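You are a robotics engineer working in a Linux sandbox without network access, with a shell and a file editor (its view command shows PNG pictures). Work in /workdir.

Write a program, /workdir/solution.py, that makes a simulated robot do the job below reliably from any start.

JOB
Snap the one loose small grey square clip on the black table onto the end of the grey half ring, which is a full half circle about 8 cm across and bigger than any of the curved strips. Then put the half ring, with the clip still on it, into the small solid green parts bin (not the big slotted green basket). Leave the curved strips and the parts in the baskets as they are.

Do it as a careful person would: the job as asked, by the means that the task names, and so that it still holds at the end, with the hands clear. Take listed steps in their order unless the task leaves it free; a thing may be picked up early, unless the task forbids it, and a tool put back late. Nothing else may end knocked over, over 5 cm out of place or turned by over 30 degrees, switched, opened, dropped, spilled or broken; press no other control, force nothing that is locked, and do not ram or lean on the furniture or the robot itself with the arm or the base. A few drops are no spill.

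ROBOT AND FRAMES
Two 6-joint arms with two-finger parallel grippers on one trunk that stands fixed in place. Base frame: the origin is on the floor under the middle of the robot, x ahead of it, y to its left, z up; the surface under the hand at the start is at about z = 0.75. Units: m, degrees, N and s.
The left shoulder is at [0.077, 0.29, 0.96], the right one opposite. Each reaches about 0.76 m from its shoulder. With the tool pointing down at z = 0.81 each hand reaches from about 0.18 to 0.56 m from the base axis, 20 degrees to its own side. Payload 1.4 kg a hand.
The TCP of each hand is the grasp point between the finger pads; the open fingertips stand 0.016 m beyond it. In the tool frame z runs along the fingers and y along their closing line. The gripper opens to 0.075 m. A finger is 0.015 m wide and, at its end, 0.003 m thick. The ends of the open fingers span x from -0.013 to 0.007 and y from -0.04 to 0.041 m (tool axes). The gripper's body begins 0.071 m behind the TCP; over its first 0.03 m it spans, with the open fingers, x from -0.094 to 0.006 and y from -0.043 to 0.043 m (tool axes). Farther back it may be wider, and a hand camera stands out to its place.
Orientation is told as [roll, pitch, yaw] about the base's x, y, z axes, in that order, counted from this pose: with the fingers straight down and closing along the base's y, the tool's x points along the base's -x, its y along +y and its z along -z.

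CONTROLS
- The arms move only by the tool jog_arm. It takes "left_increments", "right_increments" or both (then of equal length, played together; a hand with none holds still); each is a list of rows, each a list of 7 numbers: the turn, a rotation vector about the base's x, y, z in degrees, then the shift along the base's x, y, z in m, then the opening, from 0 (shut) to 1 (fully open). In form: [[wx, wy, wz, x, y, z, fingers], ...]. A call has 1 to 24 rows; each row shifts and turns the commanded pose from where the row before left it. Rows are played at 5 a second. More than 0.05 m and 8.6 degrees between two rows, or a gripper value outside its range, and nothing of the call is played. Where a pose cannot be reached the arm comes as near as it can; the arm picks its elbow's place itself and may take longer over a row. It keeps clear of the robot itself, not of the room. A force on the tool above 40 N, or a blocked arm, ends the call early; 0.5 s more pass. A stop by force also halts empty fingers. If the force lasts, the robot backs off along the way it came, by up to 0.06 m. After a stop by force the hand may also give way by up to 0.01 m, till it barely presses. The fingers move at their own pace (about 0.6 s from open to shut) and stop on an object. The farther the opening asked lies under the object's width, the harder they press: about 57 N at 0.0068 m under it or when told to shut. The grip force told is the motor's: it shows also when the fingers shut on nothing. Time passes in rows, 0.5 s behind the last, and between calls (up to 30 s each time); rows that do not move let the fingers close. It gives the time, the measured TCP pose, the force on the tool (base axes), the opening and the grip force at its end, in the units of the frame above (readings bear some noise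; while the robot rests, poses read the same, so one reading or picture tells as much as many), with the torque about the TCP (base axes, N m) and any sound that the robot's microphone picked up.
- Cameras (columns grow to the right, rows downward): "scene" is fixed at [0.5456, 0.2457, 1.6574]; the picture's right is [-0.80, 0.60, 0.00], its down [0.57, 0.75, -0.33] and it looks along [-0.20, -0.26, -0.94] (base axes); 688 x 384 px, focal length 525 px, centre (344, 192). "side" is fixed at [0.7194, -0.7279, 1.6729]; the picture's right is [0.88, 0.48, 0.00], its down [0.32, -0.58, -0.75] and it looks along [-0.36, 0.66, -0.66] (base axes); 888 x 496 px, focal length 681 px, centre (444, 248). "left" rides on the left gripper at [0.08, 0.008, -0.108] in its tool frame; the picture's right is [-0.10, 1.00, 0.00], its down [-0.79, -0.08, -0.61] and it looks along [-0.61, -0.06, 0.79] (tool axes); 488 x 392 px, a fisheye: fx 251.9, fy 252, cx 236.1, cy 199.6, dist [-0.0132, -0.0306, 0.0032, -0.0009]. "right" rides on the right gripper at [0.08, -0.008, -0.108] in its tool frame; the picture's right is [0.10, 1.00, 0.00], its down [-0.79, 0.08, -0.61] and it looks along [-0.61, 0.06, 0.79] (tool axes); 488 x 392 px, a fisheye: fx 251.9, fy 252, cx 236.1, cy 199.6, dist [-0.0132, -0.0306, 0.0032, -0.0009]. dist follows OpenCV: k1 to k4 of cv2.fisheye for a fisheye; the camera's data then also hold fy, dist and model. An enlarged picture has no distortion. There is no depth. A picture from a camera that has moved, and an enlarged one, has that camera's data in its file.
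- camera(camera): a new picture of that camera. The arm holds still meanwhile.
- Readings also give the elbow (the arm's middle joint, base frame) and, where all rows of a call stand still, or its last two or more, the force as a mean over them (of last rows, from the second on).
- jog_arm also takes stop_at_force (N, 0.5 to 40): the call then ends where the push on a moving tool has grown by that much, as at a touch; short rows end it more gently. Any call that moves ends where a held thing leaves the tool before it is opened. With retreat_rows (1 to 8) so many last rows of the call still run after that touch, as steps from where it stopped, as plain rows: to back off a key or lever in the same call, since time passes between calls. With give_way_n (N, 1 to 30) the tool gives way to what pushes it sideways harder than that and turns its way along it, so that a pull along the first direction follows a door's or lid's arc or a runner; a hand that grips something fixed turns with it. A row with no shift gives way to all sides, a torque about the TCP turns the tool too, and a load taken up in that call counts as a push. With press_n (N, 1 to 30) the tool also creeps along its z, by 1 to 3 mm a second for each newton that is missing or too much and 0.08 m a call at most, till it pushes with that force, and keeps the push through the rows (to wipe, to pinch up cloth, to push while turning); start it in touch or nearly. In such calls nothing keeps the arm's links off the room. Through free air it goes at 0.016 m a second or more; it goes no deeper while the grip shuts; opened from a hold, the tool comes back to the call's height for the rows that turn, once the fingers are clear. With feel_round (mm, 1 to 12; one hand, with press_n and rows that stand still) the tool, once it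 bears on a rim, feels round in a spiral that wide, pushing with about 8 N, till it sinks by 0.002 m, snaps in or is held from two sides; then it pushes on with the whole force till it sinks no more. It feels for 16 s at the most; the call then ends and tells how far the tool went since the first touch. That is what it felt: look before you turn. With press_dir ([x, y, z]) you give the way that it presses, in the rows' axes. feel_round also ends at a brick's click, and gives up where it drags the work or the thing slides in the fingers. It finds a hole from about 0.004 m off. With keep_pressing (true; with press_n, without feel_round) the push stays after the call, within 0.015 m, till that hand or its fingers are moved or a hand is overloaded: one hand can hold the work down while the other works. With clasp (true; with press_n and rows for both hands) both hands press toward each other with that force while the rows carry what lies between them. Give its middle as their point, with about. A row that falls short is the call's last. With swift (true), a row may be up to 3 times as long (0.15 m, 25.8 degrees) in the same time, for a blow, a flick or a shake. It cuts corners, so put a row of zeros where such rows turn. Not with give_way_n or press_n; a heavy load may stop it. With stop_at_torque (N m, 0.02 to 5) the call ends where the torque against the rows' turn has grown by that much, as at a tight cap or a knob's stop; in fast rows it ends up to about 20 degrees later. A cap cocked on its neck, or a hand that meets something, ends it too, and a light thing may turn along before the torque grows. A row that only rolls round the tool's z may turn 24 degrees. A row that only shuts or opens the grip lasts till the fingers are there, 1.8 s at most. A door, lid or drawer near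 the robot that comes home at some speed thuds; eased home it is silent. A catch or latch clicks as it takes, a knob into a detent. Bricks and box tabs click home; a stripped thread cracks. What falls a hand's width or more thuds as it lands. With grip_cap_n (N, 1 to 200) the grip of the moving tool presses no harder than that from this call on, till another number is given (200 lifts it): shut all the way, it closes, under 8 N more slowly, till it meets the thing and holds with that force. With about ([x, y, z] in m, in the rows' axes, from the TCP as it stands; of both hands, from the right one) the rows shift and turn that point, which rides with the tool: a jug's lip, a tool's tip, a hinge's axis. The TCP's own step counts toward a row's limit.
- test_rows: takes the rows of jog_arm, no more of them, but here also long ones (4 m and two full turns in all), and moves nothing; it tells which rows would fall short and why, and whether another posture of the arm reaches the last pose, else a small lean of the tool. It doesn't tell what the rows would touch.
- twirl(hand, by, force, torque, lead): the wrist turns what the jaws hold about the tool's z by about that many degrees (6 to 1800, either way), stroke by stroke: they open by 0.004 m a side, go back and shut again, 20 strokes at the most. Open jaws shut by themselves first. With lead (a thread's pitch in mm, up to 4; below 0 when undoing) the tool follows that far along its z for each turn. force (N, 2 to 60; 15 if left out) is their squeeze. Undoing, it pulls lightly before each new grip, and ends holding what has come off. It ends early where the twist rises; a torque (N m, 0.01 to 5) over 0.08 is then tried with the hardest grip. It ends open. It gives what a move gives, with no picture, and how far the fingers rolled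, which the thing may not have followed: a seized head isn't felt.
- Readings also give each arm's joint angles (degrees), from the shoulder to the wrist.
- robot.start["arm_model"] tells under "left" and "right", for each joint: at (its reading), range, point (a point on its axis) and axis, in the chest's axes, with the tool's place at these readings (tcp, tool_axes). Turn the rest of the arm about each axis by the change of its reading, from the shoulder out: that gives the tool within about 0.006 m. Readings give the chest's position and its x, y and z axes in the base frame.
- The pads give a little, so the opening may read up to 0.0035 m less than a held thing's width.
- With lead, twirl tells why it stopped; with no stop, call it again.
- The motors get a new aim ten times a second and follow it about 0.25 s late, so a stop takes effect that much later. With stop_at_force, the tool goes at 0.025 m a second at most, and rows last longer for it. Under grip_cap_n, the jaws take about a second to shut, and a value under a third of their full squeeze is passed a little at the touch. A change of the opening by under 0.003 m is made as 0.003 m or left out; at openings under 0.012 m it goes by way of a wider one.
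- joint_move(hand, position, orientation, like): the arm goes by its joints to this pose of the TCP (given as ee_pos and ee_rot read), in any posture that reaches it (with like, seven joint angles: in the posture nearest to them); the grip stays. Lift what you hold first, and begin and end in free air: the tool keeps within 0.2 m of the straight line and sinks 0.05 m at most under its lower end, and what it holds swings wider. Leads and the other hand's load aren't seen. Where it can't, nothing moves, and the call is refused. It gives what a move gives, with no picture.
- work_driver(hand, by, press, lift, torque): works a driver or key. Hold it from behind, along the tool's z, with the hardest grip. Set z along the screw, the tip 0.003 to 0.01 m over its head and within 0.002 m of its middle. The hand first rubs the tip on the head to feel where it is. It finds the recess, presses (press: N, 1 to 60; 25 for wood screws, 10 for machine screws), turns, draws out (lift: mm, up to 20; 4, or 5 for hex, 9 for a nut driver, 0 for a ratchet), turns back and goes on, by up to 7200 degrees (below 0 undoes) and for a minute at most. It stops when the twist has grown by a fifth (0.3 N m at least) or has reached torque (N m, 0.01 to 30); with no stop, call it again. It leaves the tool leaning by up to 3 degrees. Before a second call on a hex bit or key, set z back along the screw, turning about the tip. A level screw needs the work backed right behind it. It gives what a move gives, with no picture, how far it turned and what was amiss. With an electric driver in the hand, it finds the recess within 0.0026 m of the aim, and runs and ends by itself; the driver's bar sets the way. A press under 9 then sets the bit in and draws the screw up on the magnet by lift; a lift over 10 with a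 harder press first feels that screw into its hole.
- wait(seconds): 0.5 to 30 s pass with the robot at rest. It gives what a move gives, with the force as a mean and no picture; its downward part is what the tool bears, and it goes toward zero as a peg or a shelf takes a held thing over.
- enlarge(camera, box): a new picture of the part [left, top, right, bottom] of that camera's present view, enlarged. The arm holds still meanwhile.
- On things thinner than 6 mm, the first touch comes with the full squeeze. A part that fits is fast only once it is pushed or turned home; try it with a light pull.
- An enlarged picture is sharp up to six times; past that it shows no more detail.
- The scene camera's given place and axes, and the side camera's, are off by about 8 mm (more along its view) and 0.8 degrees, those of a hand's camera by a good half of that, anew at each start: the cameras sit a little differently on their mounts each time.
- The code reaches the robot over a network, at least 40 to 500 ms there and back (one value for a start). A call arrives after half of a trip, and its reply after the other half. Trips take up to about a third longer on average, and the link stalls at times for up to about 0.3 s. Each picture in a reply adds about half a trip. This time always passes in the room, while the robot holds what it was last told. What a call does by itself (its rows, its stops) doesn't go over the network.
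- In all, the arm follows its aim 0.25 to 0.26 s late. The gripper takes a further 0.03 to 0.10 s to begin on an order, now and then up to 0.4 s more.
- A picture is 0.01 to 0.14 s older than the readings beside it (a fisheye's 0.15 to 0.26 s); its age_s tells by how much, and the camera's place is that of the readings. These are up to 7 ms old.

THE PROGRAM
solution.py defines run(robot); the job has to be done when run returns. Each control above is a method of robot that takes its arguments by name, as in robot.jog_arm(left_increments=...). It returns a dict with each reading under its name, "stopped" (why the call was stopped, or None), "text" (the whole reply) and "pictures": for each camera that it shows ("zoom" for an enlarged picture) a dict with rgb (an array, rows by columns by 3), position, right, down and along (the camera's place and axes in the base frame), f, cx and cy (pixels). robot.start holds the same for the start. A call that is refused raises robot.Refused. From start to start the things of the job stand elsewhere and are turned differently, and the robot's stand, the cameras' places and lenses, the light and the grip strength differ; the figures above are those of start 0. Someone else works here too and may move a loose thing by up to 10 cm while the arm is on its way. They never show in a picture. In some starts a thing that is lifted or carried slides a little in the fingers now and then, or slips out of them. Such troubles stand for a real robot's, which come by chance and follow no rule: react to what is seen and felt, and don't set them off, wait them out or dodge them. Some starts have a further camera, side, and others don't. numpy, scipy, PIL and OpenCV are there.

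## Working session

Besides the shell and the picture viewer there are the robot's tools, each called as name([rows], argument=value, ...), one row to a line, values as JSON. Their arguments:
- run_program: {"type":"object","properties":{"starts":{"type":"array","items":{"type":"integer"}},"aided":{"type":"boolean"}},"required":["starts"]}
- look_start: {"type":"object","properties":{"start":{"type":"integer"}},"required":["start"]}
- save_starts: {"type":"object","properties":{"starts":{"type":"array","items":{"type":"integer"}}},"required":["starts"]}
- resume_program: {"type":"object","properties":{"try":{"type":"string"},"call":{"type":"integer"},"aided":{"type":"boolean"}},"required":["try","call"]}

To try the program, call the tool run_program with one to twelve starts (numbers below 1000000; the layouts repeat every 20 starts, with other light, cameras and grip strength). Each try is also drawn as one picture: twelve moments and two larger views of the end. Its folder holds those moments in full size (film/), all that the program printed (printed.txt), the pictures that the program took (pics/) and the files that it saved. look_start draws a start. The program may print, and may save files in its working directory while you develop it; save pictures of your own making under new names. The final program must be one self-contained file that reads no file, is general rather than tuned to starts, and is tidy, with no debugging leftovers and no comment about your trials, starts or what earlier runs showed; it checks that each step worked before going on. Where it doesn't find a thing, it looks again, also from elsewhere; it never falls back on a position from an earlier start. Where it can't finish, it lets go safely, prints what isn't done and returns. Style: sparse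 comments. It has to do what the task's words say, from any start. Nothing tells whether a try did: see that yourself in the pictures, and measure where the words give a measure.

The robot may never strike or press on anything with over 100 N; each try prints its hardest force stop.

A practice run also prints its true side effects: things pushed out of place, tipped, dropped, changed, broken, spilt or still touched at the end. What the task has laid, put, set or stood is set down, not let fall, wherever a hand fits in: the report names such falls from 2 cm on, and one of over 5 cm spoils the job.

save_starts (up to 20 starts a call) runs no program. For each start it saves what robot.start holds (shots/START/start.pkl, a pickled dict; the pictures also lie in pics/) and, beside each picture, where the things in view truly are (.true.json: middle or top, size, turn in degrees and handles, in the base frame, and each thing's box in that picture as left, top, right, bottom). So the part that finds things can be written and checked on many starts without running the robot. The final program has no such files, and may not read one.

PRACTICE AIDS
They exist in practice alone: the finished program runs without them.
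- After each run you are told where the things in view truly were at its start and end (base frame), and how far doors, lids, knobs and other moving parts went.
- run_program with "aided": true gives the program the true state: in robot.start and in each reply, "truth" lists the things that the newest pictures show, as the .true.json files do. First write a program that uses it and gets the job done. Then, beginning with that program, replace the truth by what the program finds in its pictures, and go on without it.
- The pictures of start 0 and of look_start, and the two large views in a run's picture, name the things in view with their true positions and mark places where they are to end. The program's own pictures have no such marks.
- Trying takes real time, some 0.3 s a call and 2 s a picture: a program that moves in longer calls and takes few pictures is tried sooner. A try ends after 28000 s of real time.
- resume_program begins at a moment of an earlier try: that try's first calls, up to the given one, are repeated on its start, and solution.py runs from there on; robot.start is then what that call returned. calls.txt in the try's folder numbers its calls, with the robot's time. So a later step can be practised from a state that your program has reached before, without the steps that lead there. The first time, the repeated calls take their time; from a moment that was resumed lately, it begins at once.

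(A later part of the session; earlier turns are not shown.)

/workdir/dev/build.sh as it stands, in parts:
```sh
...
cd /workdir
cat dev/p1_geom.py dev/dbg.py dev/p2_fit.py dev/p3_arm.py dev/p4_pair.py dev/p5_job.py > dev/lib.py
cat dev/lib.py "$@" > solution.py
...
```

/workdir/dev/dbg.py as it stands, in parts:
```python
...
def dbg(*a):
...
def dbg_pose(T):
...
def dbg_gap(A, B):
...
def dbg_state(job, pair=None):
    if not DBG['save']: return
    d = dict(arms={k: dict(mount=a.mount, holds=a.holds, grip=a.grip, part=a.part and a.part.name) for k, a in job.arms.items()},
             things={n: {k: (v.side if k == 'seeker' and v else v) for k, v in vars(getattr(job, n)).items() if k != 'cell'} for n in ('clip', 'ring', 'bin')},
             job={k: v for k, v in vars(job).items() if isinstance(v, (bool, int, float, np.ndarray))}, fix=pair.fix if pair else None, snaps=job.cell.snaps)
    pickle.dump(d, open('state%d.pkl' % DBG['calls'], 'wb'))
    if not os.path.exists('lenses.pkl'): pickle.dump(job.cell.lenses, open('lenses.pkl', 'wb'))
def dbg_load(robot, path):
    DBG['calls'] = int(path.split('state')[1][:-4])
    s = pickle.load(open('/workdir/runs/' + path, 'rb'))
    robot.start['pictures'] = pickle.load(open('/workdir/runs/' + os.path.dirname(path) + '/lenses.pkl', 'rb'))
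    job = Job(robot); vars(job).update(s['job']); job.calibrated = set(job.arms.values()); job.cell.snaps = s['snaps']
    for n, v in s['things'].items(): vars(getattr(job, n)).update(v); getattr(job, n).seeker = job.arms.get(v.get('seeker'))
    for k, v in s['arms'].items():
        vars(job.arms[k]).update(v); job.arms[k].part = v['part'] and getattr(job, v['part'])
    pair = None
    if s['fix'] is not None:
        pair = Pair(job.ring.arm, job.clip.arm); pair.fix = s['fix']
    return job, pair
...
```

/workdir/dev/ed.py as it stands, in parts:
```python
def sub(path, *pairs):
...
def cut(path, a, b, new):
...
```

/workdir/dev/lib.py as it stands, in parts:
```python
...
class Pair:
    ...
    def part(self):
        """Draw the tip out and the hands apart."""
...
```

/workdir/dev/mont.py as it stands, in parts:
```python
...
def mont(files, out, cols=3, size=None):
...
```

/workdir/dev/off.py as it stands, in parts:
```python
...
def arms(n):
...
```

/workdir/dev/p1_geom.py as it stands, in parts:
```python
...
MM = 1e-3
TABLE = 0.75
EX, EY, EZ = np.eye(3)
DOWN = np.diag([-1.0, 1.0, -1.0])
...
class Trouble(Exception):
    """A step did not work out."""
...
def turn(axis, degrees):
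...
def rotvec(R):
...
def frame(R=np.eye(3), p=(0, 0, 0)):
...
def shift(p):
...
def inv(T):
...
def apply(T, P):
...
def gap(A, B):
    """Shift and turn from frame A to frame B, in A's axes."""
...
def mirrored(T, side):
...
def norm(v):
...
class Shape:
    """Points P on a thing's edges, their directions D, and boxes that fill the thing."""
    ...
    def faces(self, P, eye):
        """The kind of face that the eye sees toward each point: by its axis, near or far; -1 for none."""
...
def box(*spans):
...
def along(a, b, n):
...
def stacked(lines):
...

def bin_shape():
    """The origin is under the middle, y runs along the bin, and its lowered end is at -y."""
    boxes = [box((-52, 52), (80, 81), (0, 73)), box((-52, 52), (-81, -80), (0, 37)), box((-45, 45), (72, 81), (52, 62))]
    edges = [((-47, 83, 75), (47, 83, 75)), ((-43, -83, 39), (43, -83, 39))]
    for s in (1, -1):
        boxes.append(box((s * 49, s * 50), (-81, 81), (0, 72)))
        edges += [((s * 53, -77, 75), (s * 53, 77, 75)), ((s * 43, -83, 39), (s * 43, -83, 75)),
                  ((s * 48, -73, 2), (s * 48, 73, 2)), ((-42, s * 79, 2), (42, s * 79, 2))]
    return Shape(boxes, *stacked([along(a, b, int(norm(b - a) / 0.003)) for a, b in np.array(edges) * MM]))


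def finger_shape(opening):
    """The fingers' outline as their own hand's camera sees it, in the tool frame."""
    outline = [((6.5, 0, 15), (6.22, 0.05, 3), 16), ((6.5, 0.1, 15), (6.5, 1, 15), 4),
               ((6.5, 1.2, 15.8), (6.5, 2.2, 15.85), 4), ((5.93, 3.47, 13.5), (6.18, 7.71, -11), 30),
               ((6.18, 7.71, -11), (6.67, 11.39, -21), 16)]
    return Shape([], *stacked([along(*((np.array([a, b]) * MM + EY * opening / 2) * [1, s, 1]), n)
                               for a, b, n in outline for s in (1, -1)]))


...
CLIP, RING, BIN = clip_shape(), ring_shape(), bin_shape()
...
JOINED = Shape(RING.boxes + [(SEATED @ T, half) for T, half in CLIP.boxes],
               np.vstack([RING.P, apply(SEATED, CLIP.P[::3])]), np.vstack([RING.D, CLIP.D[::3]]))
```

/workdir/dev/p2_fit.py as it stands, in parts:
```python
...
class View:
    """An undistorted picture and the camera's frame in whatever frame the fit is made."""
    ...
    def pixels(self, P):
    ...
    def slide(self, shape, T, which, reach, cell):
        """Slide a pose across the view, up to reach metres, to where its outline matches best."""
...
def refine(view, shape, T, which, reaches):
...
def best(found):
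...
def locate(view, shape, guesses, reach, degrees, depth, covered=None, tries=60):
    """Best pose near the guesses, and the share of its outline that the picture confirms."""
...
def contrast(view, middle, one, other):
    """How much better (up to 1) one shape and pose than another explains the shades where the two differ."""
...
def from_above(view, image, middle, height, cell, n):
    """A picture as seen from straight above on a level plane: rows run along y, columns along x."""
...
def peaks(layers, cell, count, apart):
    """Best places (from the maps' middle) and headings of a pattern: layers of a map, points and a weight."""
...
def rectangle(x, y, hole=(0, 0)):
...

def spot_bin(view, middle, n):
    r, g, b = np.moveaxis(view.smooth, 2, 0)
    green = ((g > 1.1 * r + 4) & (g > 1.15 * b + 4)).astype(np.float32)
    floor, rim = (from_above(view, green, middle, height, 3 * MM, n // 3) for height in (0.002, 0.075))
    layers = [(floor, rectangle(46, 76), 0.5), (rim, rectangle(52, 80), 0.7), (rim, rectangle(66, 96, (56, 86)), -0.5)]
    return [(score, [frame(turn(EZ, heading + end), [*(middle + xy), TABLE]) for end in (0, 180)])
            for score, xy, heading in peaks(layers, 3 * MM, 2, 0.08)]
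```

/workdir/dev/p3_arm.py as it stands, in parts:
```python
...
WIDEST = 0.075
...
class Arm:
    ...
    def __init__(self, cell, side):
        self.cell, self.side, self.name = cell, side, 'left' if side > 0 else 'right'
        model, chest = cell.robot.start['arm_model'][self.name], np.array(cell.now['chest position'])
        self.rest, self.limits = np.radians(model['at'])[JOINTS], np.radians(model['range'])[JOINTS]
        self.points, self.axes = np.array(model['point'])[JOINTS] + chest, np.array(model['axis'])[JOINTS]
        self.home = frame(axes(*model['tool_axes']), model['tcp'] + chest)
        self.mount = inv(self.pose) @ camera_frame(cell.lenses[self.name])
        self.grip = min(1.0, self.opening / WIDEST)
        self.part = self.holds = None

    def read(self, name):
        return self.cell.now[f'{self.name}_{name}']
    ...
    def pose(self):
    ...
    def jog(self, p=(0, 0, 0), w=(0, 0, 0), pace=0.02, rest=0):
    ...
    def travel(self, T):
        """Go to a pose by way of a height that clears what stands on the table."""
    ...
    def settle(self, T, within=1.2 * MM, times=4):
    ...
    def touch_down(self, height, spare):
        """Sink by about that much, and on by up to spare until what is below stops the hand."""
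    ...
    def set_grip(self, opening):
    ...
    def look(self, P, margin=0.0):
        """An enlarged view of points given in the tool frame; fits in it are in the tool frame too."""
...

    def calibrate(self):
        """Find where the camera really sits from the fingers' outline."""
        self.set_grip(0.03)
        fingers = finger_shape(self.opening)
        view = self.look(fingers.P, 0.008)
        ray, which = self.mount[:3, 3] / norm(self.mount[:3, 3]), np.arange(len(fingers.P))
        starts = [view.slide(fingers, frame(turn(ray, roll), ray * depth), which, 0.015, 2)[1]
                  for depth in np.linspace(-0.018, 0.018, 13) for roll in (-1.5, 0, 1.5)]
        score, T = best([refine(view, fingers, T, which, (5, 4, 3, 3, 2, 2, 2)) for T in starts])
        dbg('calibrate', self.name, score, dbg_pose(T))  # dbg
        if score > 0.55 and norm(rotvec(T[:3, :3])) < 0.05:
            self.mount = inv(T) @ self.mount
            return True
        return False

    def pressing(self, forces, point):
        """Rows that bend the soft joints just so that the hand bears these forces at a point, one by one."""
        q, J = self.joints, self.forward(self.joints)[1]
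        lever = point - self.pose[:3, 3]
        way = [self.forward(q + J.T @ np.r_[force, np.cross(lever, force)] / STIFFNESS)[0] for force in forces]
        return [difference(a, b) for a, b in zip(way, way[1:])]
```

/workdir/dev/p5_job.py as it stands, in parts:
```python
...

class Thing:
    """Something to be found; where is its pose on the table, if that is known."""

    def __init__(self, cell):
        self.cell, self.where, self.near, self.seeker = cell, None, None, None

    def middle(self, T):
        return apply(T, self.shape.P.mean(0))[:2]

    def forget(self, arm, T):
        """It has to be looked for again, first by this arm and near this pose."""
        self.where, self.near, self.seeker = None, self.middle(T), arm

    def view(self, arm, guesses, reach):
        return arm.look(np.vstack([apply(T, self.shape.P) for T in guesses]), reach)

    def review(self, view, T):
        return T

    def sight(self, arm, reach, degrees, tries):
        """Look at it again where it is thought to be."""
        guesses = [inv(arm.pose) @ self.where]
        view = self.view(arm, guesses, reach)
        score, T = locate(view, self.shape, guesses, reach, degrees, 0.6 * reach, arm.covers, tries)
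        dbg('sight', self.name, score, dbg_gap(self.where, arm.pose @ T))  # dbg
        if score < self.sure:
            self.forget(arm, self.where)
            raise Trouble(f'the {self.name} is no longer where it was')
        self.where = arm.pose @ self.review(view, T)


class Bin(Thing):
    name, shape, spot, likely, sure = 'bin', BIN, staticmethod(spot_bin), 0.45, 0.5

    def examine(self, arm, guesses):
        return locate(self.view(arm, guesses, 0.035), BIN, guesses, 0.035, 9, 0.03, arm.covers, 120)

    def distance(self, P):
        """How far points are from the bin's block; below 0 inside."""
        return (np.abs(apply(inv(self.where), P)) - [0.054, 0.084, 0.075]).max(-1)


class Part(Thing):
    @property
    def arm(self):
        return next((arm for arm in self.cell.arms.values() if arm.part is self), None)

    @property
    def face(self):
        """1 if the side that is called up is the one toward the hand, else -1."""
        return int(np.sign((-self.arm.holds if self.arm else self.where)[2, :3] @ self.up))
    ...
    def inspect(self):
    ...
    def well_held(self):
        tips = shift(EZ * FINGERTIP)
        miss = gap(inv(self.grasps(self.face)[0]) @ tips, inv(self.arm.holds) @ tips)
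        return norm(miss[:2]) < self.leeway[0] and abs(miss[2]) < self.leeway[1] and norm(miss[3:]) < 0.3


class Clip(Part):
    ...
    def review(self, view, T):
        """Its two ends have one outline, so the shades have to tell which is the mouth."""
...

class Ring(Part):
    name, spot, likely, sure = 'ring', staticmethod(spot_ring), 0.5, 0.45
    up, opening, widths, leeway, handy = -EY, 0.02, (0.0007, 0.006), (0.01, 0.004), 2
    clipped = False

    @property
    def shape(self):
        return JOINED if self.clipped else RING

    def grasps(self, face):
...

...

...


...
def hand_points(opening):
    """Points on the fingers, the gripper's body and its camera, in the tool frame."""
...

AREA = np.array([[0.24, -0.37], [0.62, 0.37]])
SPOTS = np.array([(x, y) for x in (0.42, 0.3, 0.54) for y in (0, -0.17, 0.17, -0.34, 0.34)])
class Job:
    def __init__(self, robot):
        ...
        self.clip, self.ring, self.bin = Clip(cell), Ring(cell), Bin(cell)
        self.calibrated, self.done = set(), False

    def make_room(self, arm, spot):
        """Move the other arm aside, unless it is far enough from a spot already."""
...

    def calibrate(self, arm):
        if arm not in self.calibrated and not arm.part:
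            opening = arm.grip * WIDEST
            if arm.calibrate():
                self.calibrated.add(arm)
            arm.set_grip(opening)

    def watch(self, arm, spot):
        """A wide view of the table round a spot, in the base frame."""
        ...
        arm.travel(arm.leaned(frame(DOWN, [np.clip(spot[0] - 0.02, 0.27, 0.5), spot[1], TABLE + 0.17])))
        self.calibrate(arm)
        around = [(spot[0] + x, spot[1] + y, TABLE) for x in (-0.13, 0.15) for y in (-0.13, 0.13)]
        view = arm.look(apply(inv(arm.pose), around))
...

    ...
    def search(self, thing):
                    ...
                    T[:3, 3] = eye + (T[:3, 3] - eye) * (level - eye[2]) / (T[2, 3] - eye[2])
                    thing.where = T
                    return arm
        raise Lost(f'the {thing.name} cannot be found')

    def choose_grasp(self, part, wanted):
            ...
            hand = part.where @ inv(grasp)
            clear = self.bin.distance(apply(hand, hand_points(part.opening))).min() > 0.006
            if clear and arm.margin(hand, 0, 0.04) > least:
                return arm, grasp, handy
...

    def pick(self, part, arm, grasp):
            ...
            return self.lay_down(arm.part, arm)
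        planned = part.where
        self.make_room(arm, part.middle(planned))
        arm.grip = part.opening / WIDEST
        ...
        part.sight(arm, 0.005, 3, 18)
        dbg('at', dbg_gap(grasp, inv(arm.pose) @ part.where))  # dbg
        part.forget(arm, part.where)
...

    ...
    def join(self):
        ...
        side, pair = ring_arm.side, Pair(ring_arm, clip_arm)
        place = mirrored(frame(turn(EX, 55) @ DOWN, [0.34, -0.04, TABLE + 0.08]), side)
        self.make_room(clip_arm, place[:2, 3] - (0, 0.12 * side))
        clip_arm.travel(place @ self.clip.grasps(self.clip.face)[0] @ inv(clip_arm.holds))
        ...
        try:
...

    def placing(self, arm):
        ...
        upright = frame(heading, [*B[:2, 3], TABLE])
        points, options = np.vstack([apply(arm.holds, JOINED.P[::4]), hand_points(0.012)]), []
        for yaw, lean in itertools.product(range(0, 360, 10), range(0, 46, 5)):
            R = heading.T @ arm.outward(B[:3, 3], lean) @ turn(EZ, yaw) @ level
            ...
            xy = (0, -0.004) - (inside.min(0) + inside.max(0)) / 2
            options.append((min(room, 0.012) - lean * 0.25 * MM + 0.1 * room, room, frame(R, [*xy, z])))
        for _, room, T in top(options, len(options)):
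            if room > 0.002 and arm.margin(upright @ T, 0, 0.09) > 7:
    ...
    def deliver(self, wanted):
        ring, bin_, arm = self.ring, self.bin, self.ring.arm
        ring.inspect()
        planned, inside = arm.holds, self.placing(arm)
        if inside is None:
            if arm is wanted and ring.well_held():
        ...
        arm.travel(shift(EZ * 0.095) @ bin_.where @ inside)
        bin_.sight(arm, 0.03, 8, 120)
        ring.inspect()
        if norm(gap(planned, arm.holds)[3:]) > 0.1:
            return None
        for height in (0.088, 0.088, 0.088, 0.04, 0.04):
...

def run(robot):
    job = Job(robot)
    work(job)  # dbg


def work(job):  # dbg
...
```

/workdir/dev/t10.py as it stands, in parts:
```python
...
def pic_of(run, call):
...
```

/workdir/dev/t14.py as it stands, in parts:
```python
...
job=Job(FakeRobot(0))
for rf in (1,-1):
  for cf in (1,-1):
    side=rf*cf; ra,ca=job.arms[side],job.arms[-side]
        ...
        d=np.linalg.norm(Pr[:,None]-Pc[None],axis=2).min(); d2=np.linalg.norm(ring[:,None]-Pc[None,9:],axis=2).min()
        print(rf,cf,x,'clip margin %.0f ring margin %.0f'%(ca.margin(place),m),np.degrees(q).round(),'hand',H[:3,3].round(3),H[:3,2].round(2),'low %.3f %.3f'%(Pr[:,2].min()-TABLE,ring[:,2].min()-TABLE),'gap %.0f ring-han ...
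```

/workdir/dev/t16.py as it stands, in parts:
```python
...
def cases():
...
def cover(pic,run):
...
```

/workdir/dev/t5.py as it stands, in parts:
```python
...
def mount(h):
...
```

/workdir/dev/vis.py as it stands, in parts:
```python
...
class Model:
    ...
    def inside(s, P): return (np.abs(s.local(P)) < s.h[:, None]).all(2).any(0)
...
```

```bash
cd /workdir/dev && cat > t18.py <<'E'
from off import *
from mont import mont
ims=[]
fs=[]
for run in sorted(glob.glob('/workdir/runs/028_*'))+sorted(glob.glob('/workdir/runs/027_start[1256]')):
    w=sorted(glob.glob(run+'/f*_wide.jpg')); fs+=w[:2] if '028' in run else [w[0],w[-1]]
for f in fs:
    im=np.array(Image.open(f)); r,g,b=np.moveaxis(cv2.GaussianBlur(im.astype(np.float32),(0,0),0.8),2,0)
    blue=(b>1.5*r+8)&(b>1.15*g+5); vivid=(g>2.2*r+25)&(g>1.8*b+10)
    im=im.copy(); im[blue]=(255,0,0); im[vivid]=(255,0,255); ims.append(im)
mont(ims,'/tmp/m.png',4,300)
E
python3 t18.py
```

```text
(no output)
```

View /tmp/m.png

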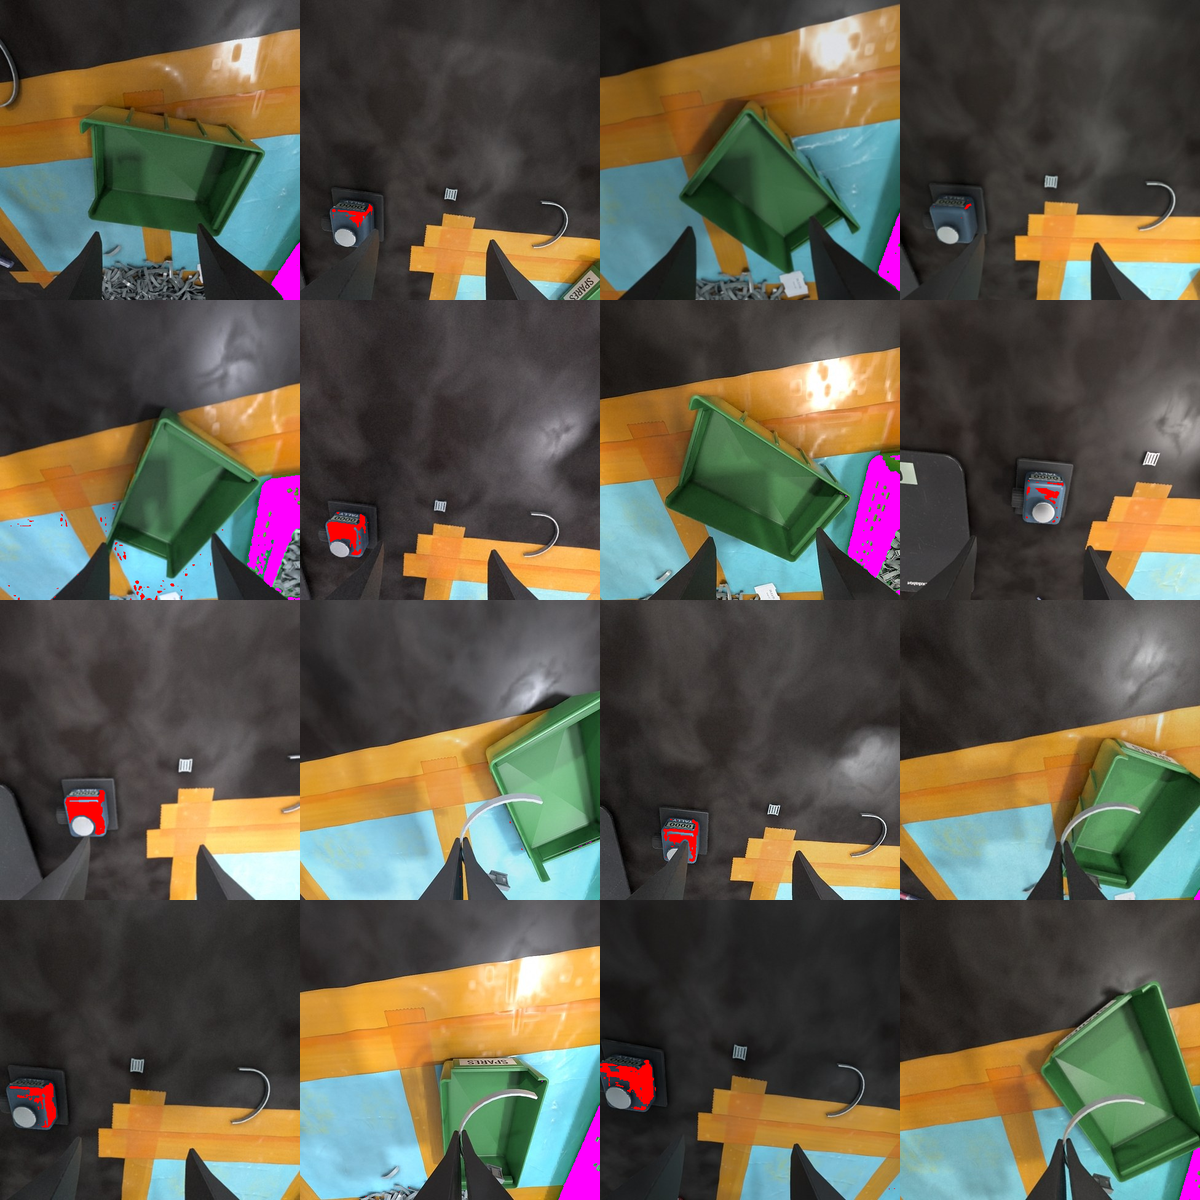

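```bash
cd /workdir && python3 - <<'E'
import sys; sys.path.insert(0,'/workdir/dev')
from ed import *
cut('p1_geom.py','def bin_shape():','def finger_shape','''def bin_shape():
    """The origin is under the middle, y runs along the bin, and its lowered end is at -y."""
    boxes = [box((-53, 53), (80, 82), (0, 73)), box((-52, 52), (-82, -80), (0, 37)),
             box((-45, 45), (72, 81), (52, 62)), box((-50, 50), (-80, 80), (-1, 0))]
    edges = [((-47, 83, 75), (47, 83, 75)), ((-43, -83, 39), (43, -83, 39))]
    for s in (1, -1):
        boxes.append(box((s * 49, s * 50), (-81, 81), (0, 72)))
        edges += [((s * 53, -77, 75), (s * 53, 77, 75)), ((s * 43, -83, 39), (s * 43, -83, 75)),
                  ((s * 48, -73, 2), (s * 48, 73, 2)), ((-42, s * 79, 2), (42, s * 79, 2))]
    return Shape(boxes, *stacked([along(a, b, 36) for a, b in np.array(edges) * MM]))


''')
cut('p2_fit.py','def spot_bin(',None,'''def colours(view):
    """Masks of the bin's dull green, the basket's vivid green and the counter's dark blue."""
    r, g, b = np.moveaxis(view.smooth, 2, 0)
    vivid = (g > 2.2 * r + 25) & (g > 1.8 * b + 10)
    masks = (g > 1.06 * r + 3) & (g > 1.15 * b + 3) & ~vivid, vivid, (b > 1.3 * r + 3) & (b > 1.18 * g + 2) & (g < 130)
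    return np.array(masks, np.float32)


def spot_bin(view, middle, n):
    floor, rim = (from_above(view, colours(view)[0], middle, height, 3 * MM, n // 3) for height in (0.002, 0.075))
    layers = [(floor, rectangle(46, 76), 0.5), (rim, rectangle(52, 80), 0.7), (rim, rectangle(66, 96, (56, 86)), -0.5)]
    return [(score, [frame(turn(EZ, heading), [*(middle + xy), TABLE])])
            for score, xy, heading in peaks(layers, 3 * MM, 2, 0.08)]


def bin_filled(view, T, covered):
    """The share of green within the bin's rim, less that just beyond it."""
    green, eye, shares = colours(view)[0], view.T[:3, 3], []
    within, beyond = rectangle(50, 80)[::7], rectangle(62, 92, (61, 91))
    for xy, low, inner in ((within, within[:, 1] < -0.048, True),
                           (beyond, (beyond[:, 1] < -0.09) & (np.abs(beyond[:, 0]) < 0.037), False)):
        P = np.c_[xy, np.where(low, 0.04, 0.075) + (-0.003 if inner else 0.004)]
        P = apply(T, P[(BIN.faces(P, apply(inv(T), eye)) >= 0) == inner])
        u, v = view.pixels(apply(inv(view.T), P[~covered(P, eye)])).astype(int).T
        ok = (u >= 0) & (v >= 0) & (u < green.shape[1]) & (v < green.shape[0])
        shares.append(green[v[ok], u[ok]].sum() / max(ok.sum(), 1))
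    return shares[0] - shares[1]


def spot_posts(view, middle):
    """Upright posts (x, y, top) that stand in for the tall things beside the work: the basket and the counter."""
    posts = []
    for mask, height in zip(colours(view)[1:], (0.115, 0.065)):
        seen = from_above(view, cv2.medianBlur(mask, 5), middle, 0, 0.005, 36) > 0.5
        v, u = np.nonzero(cv2.morphologyEx(np.uint8(seen), cv2.MORPH_OPEN, np.ones((2, 2))))
        posts.append(np.c_[middle + (np.c_[u, v] - 36) * 0.005, np.full(len(u), TABLE + height)])
    return np.vstack(posts)
''')
cut('p5_job.py','class Thing:','class Part(','''class Thing:
    """Something to be found; where is its pose on the table, if that is known."""

    def __init__(self, cell):
        self.cell, self.where, self.near, self.seeker, self.posts = cell, None, None, None, None

    def middle(self, T):
        return apply(T, self.shape.P.mean(0))[:2]

    def forget(self, arm, T):
        """It has to be looked for again, first by this arm and near this pose."""
        self.where, self.near, self.seeker = None, self.middle(T), arm

    def room(self, P):
        """How far points keep from the tall things that were seen beside it."""
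        apart = np.linalg.norm(P[:, None, :2] - self.posts[:, :2], axis=2) - 0.012
        return np.maximum(apart, P[:, 2:] - self.posts[:, 2]).min(initial=1)

    def view(self, arm, guesses, reach):
        return arm.look(np.vstack([apply(T, self.shape.P) for T in guesses]), reach)

    def fit(self, view, guesses, reach, degrees, covered, tries):
        return locate(view, self.shape, guesses, reach, degrees, 0.6 * reach, covered, tries)

    def sight(self, arm, reach, degrees, tries):
        """Look at it again where it is thought to be; tells if it is still about there."""
        before, guesses = self.where, [inv(arm.pose) @ self.where]
        score, T = self.fit(self.view(arm, guesses, reach), guesses, reach, degrees, arm.covers, tries)
        dbg('sight', self.name, score, dbg_gap(self.where, arm.pose @ T))  # dbg
        self.where = arm.pose @ T
        moved = gap(before, self.where)
        if score < self.sure or norm(moved[:3]) > 0.015 + 1.2 * reach:
            self.forget(arm, before)
            raise Trouble(f'the {self.name} is no longer where it was')
        return norm(moved[3:]) < 0.4


class Bin(Thing):
    name, shape, spot, likely, sure = 'bin', BIN, staticmethod(spot_bin), 0.45, 0.43

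    def fit(self, view, guesses, reach, degrees, covered, tries):
        """Its long edges match also when it is shifted along them or turned round, so those are tried as well."""
        def rated(T, reach):
            score, T = locate(view, BIN, [T], reach, degrees, 0.7 * reach, covered, tries)
            return score * bin_filled(view, T, covered), T

        if reach < 0.02:
            return rated(guesses[0], reach)
        found = best([rated(guesses[0] @ shift(EY * y), reach) for y in (0, -0.06, 0.06)])
        return best([found] + [rated(found[1] @ frame(turn(EZ, a)), 0.02) for a in (0, 180)])

    def examine(self, arm, guesses):
        return self.fit(self.view(arm, guesses, 0.035), guesses, 0.035, 8, arm.covers, 100)

    def distance(self, P):
        """How far points are from the bin's block; below 0 inside."""
        return (np.abs(apply(inv(self.where), P)) - [0.054, 0.084, 0.075]).max(-1)


''')
cut('p5_job.py','    def review(self, view, T):\n        """Its two','class Ring(','''    def fit(self, view, *arguments):
        """Its two ends have one outline, so the shades have to tell which is the mouth."""
        score, T = super().fit(view, *arguments)
        other = T @ frame(turn(EZ, 180))
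        dbg('mouth', contrast(view, T[:3, 3], (CLIP, T), (CLIP, other)))  # dbg
        return score, other if contrast(view, T[:3, 3], (CLIP, T), (CLIP, other)) < -0.08 else T

    def examine(self, arm, guesses):
        view = self.view(arm, guesses, 0.018)
        turned = [guesses[0] @ frame(turn(EZ, a) @ turn(EX, b)) for a in range(0, 180, 15) for b in (0, 180)]
        T = locate(view, CLIP, turned, 0.008, 7, 0.015, arm.covers, 6)[1]
        return self.fit(view, [T, T @ frame(turn(EX, 180))], 0.012, 3, arm.covers, 18)


''')
sub('p5_job.py',
("abs(miss[2]) < self.leeway[1]","miss[2] > -self.leeway[1]"),
("""        self.calibrated, self.done = set(), False
""","""        self.done = False
"""),
("""    def calibrate(self, arm):
        if arm not in self.calibrated and not arm.part:
            opening = arm.grip * WIDEST
            if arm.calibrate():
                self.calibrated.add(arm)
            arm.set_grip(opening)

""",""),
("        self.calibrate(arm)\n        around","        arm.calibrate()\n        around"),
("                    thing.where = T\n","                    thing.where, thing.posts = T, spot_posts(view, thing.middle(T))\n                    dbg('posts', len(thing.posts), thing.room(T[None, :3, 3]))  # dbg\n"),
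("""            clear = self.bin.distance(apply(hand, hand_points(part.opening))).min() > 0.006
            if clear and""","""            P = apply(hand, hand_points(part.opening))
            if min(self.bin.distance(P).min(), part.room(P)) > 0.005 and"""),
("""            options.append((min(room, 0.012) - lean * 0.25 * MM + 0.1 * room, room, frame(R, [*xy, z])))
""","""            T = frame(R, [*xy, z])
            tight = 0.02 - min(self.bin.room(apply(upright @ T, hand)), 0.02)
            options.append((min(room, 0.012) + 0.1 * room - lean * 0.25 * MM - 0.4 * tight, room, T))
"""),
("""        points, options = np.vstack([apply(arm.holds, JOINED.P[::4]), hand_points(0.012)]), []
""","""        hand, options = hand_points(0.012), []
        points = np.vstack([apply(arm.holds, JOINED.P[::4]), hand])
"""),
("""        bin_.sight(arm, 0.03, 8, 120)
        ring.inspect()
        if norm(gap(planned, arm.holds)[3:]) > 0.1:
""","""        ring.inspect()
        if not bin_.sight(arm, 0.03, 8, 100) or norm(gap(planned, arm.holds)[3:]) > 0.1:
"""),
("""        place = mirrored(frame(turn(EX, 55) @ DOWN, [0.34, -0.04, TABLE + 0.08]), side)
""","""        yaw = 0 if self.clip.face > 0 else FLIPYAW
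        place = mirrored(frame(turn(EZ, yaw) @ turn(EX, 55) @ DOWN, [0.34, -0.04, TABLE + 0.08]), side)
"""),
("AREA = np","FLIPYAW = 25\nAREA = np"))
cut('p5_job.py','        planned = part.where\n',"        dbg('at'",'''        self.make_room(arm, part.middle(part.where))
        arm.grip = part.opening / WIDEST
        arm.travel(shift(EZ * 0.04) @ part.where @ inv(grasp))
        arm.calibrate()
        if not part.sight(arm, 0.025, 8, 80):
            return None
        for height in (0.02, 0.012, 0.012, 0.012):
            arm.settle(shift(EZ * height) @ part.where @ inv(grasp))
            if not part.sight(arm, 0.005, 3, 18):
                return None
            miss = arm.miss(part.where @ inv(grasp))
            if height < 0.015 and norm(miss[:2]) < 1.5 * MM:
                break
        arm.touch_down(-miss[2], 0.008)
        for _ in range(3):
            part.sight(arm, 0.005, 3, 18)
            miss = arm.miss(part.where @ inv(grasp))
            if norm(miss[:2]) < 3.5 * MM:
                break
            arm.jog([*miss[:2], 0.015], pace=0.008)
            arm.touch_down(0.008, 0.008)
''')
cut('p3_arm.py','    def calibrate(self):','    def pressing(','''    def calibrate(self):
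        """Find where the camera really sits from the fingers' outline, unless that was seen well before."""
        if self.part or self.sureness > 0.72:
            return
        opening = self.grip * WIDEST
        self.set_grip(0.03)
        fingers = finger_shape(self.opening)
        view = self.look(fingers.P, 0.008)
        ray, which = self.mount[:3, 3] / norm(self.mount[:3, 3]), np.arange(len(fingers.P))
        starts = [view.slide(fingers, frame(turn(ray, roll), ray * depth), which, 0.015, 2)[1]
                  for depth in np.linspace(-0.018, 0.018, 13) for roll in (-1.5, 0, 1.5)]
        score, T = best([refine(view, fingers, T, which, (5, 4, 3, 3, 2, 2, 2)) for T in starts])
        dbg('calibrate', self.name, score, dbg_pose(T))  # dbg
        if score > self.sureness and norm(rotvec(T[:3, :3])) < 0.05:
            self.mount, self.sureness = inv(T) @ self.mount, score
        self.set_grip(opening)

''')
sub('p3_arm.py',("        self.part = self.holds = None\n\n    def read","        self.part, self.holds, self.sureness = None, None, 0.5\n\n    def read"))
sub('p5_job.py',("def run(robot):\n    job = Job(robot)\n","def run(robot):\n    job = Job(robot)\n    for arm in job.arms.values():\n        arm.calibrate()\n"))
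sub('dbg.py',("job.calibrated = set(job.arms.values()); ",""),("dict(mount=a.mount,","dict(mount=a.mount, sureness=a.sureness,"))
E
dev/build.sh; cd dev; sed -i 's/^    place = mirrored.*/    place = mirrored(frame(turn(EZ,YAW)@turn(EX, 55) @ DOWN, [0.34, -0.04, TABLE + 0.08]), side)/; s/^for rf in (1,-1):/rf=1\nfor YAW in (-40,-25,25,40):/; s/for cf in (1,-1)/for cf in (-1,)/; s/print(rf,cf/print(YAW/' t14.py; python3 t14.py
cat > t19.py <<'E'
from t16 import *
b=Bin(None); last=None
for run,c,kind,B in cases():
    if (run,kind)==last: continue
    last=(run,kind)
    pic=pic_of(run,c); cov=cover(pic,run); v=View(pic)
    s=[b.fit(v,[G],0.03,8,cov,100) for G in (B@frame(turn(EZ,180)),B@shift([0.01,-0.07,0]),B@shift([0.06,0.05,0]))]
    print(run,c,kind,' | '.join('%.2f (%3.0f %3.0f)'%(x[0],norm((x[1]-B)[:3,3])/MM,np.degrees(norm(gap(B,x[1])[3:]))) for x in s),flush=True)
E
time python3 t19.py
```

```text
-40 0.04 clip margin 22 ring margin 42 [ 32.  35. 104.  46.  55.  55.] hand [ 0.28 -0.02  0.84] [-0.37  0.44 -0.82] low 0.075 0.069 gap 56 ring-hand 37
-40 -0.005 clip margin 22 ring margin 36 [33. 43. 89. 52. 55. 57.] hand [0.31 0.01 0.84] [-0.37  0.44 -0.82] low 0.075 0.069 gap 20 ring-hand 2
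-25 0.04 clip margin 30 ring margin 41 [ 35.  27. 118.  28.  56.  77.] hand [0.27 0.   0.84] [-0.24  0.52 -0.82] low 0.075 0.069 gap 56 ring-hand 37
-25 -0.005 clip margin 30 ring margin 42 [ 34.  34. 105.  34.  55.  76.] hand [0.3  0.02 0.84] [-0.24  0.52 -0.82] low 0.075 0.069 gap 20 ring-hand 2
25 0.04 clip margin 33 ring margin -30 [ 56.  17. 137.  -9.  85. 148.] hand [0.26 0.07 0.84] [ 0.24  0.52 -0.82] low 0.075 0.069 gap 56 ring-hand 37
25 -0.005 clip margin 33 ring margin -23 [ 48.  19. 135.  -7.  80. 141.] hand [0.3  0.05 0.84] [ 0.24  0.52 -0.82] low 0.075 0.069 gap 20 ring-hand 2
40 0.04 clip margin 17 ring margin -47 [ 63.  20. 133.  -7.  97. 165.] hand [0.27 0.09 0.84] [ 0.37  0.44 -0.82] low 0.075 0.069 gap 56 ring-hand 37
40 -0.005 clip margin 17 ring margin -41 [ 55.  19. 135.  -8.  93. 159.] hand [0.31 0.06 0.84] [ 0.37  0.44 -0.82] low 0.075 0.069 gap 20 ring-hand 2
028_start3 9 search 0.68 ( 10   2) | 0.68 ( 10   2) | 0.32 ( 39   9)
028_start3 138 sight 0.39 ( 59 178) | 0.73 ( 10   2) | 0.35 ( 25   3)
028_start3 141 search 0.56 ( 13   9) | 0.52 ( 13  10) | 0.56 ( 20   6)
028_start3 145 sight 0.66 (  9   4) | 0.66 (  9   4) | 0.66 (  9   4)
028_start3 170 search 0.63 (  7   2) | 0.65 (  5   2) | 0.64 (  7   2)
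028_start4 8 search 0.74 (  7   3) | 0.74 (  7   3) | -0.06 (109 178)
028_start4 124 sight 0.64 (  9   4) | 0.64 (  9   4) | 0.42 ( 15 178)
028_start4 159 search 0.71 (  8   3) | 0.72 (  7   3) | 0.46 ( 30 178)
028_start7 8 search 0.68 ( 11   4) | 0.72 (  9   4) | 0.72 (  9   4)
028_start9 11 search 0.66 (  6   3) | 0.66 (  6   3) | 0.47 ( 25   7)
028_start9 211 sight 0.51 (  4 179) | 0.52 (  6 179) | 0.19 ( 25  14)
028_start9 215 search 0.65 (  7   4) | 0.70 (  7   3) | 0.64 ( 13   4)
028_start9 219 sight 0.56 (  3   2) | 0.58 (  4   4) | 0.48 (  4 180)
028_start9 241 search 0.59 (  4   2) | 0.59 (  4   2) | 0.37 ( 28   5)
027_start1 181 search 0.81 (  8   2) | 0.81 (  8   2) | 0.81 (  7   2)
027_start1 185 sight 0.64 (  5   2) | 0.64 (  5   2) | 0.64 (  5   2)
027_start2 121 search 0.62 (  4   3) | 0.61 (  3   3) | 0.56 ( 40 180)
027_start2 127 sight 0.76 (  9   2) | 0.77 (  9   2) | 0.29 ( 47  18)
027_start5 117 search 0.59 ( 12   4) | 0.65 ( 15   5) | 0.15 ( 91  26)
027_start5 120 sight 0.46 ( 16   4) | 0.57 (  6   9) | 0.67 (  9   5)
027_start6 131 search 0.72 (  6   4) | 0.72 (  6   4) | 0.31 ( 25  11)
027_start6 135 sight 0.63 (  6   4) | 0.63 (  6   3) | 0.63 (  7   3)
real	1m1.842s
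user	1m2.115s
sys	0m0.176s
```

```bash
cd /workdir; ls; ls dev; wc -l dev/p*.py solution.py; cat dev/build.sh; grep -n FLIPYAW dev/*.py
```

```text
__pycache__
dev
pics
runs
shots
solution.py
start0
base.py
build.sh
crop.py
dbg.py
e1.py
e2.py
e3.py
e4.py
e5.py
e6.py
e7.py
ed.py
kin.py
lib.py
mont.py
off.py
p1_geom.py
p2_fit.py
p3_arm.py
p4_pair.py
p5_job.py
r.py
r2.py
sum.sh
t1.py
t10.py
t11.py
t12.py
t13.py
t14.py
t15.py
t16.py
t17.py
t18.py
t19.py
t2.py
t3.py
t4.py
t5.py
t6.py
t7.py
t8.py
t9.py
vis.py
   227 dev/p1_geom.py
   271 dev/p2_fit.py
   242 dev/p3_arm.py
   207 dev/p4_pair.py
   446 dev/p5_job.py
  1468 solution.py
  2861 total
#!/bin/bash
cd /workdir
cat dev/p1_geom.py dev/dbg.py dev/p2_fit.py dev/p3_arm.py dev/p4_pair.py dev/p5_job.py > dev/lib.py
cat dev/lib.py "$@" > solution.py
python3 -m py_compile solution.py
dev/lib.py:1186:FLIPYAW = 25
dev/lib.py:1332:        yaw = 0 if self.clip.face > 0 else FLIPYAW
dev/p5_job.py:164:FLIPYAW = 25
dev/p5_job.py:310:        yaw = 0 if self.clip.face > 0 else FLIPYAW
```

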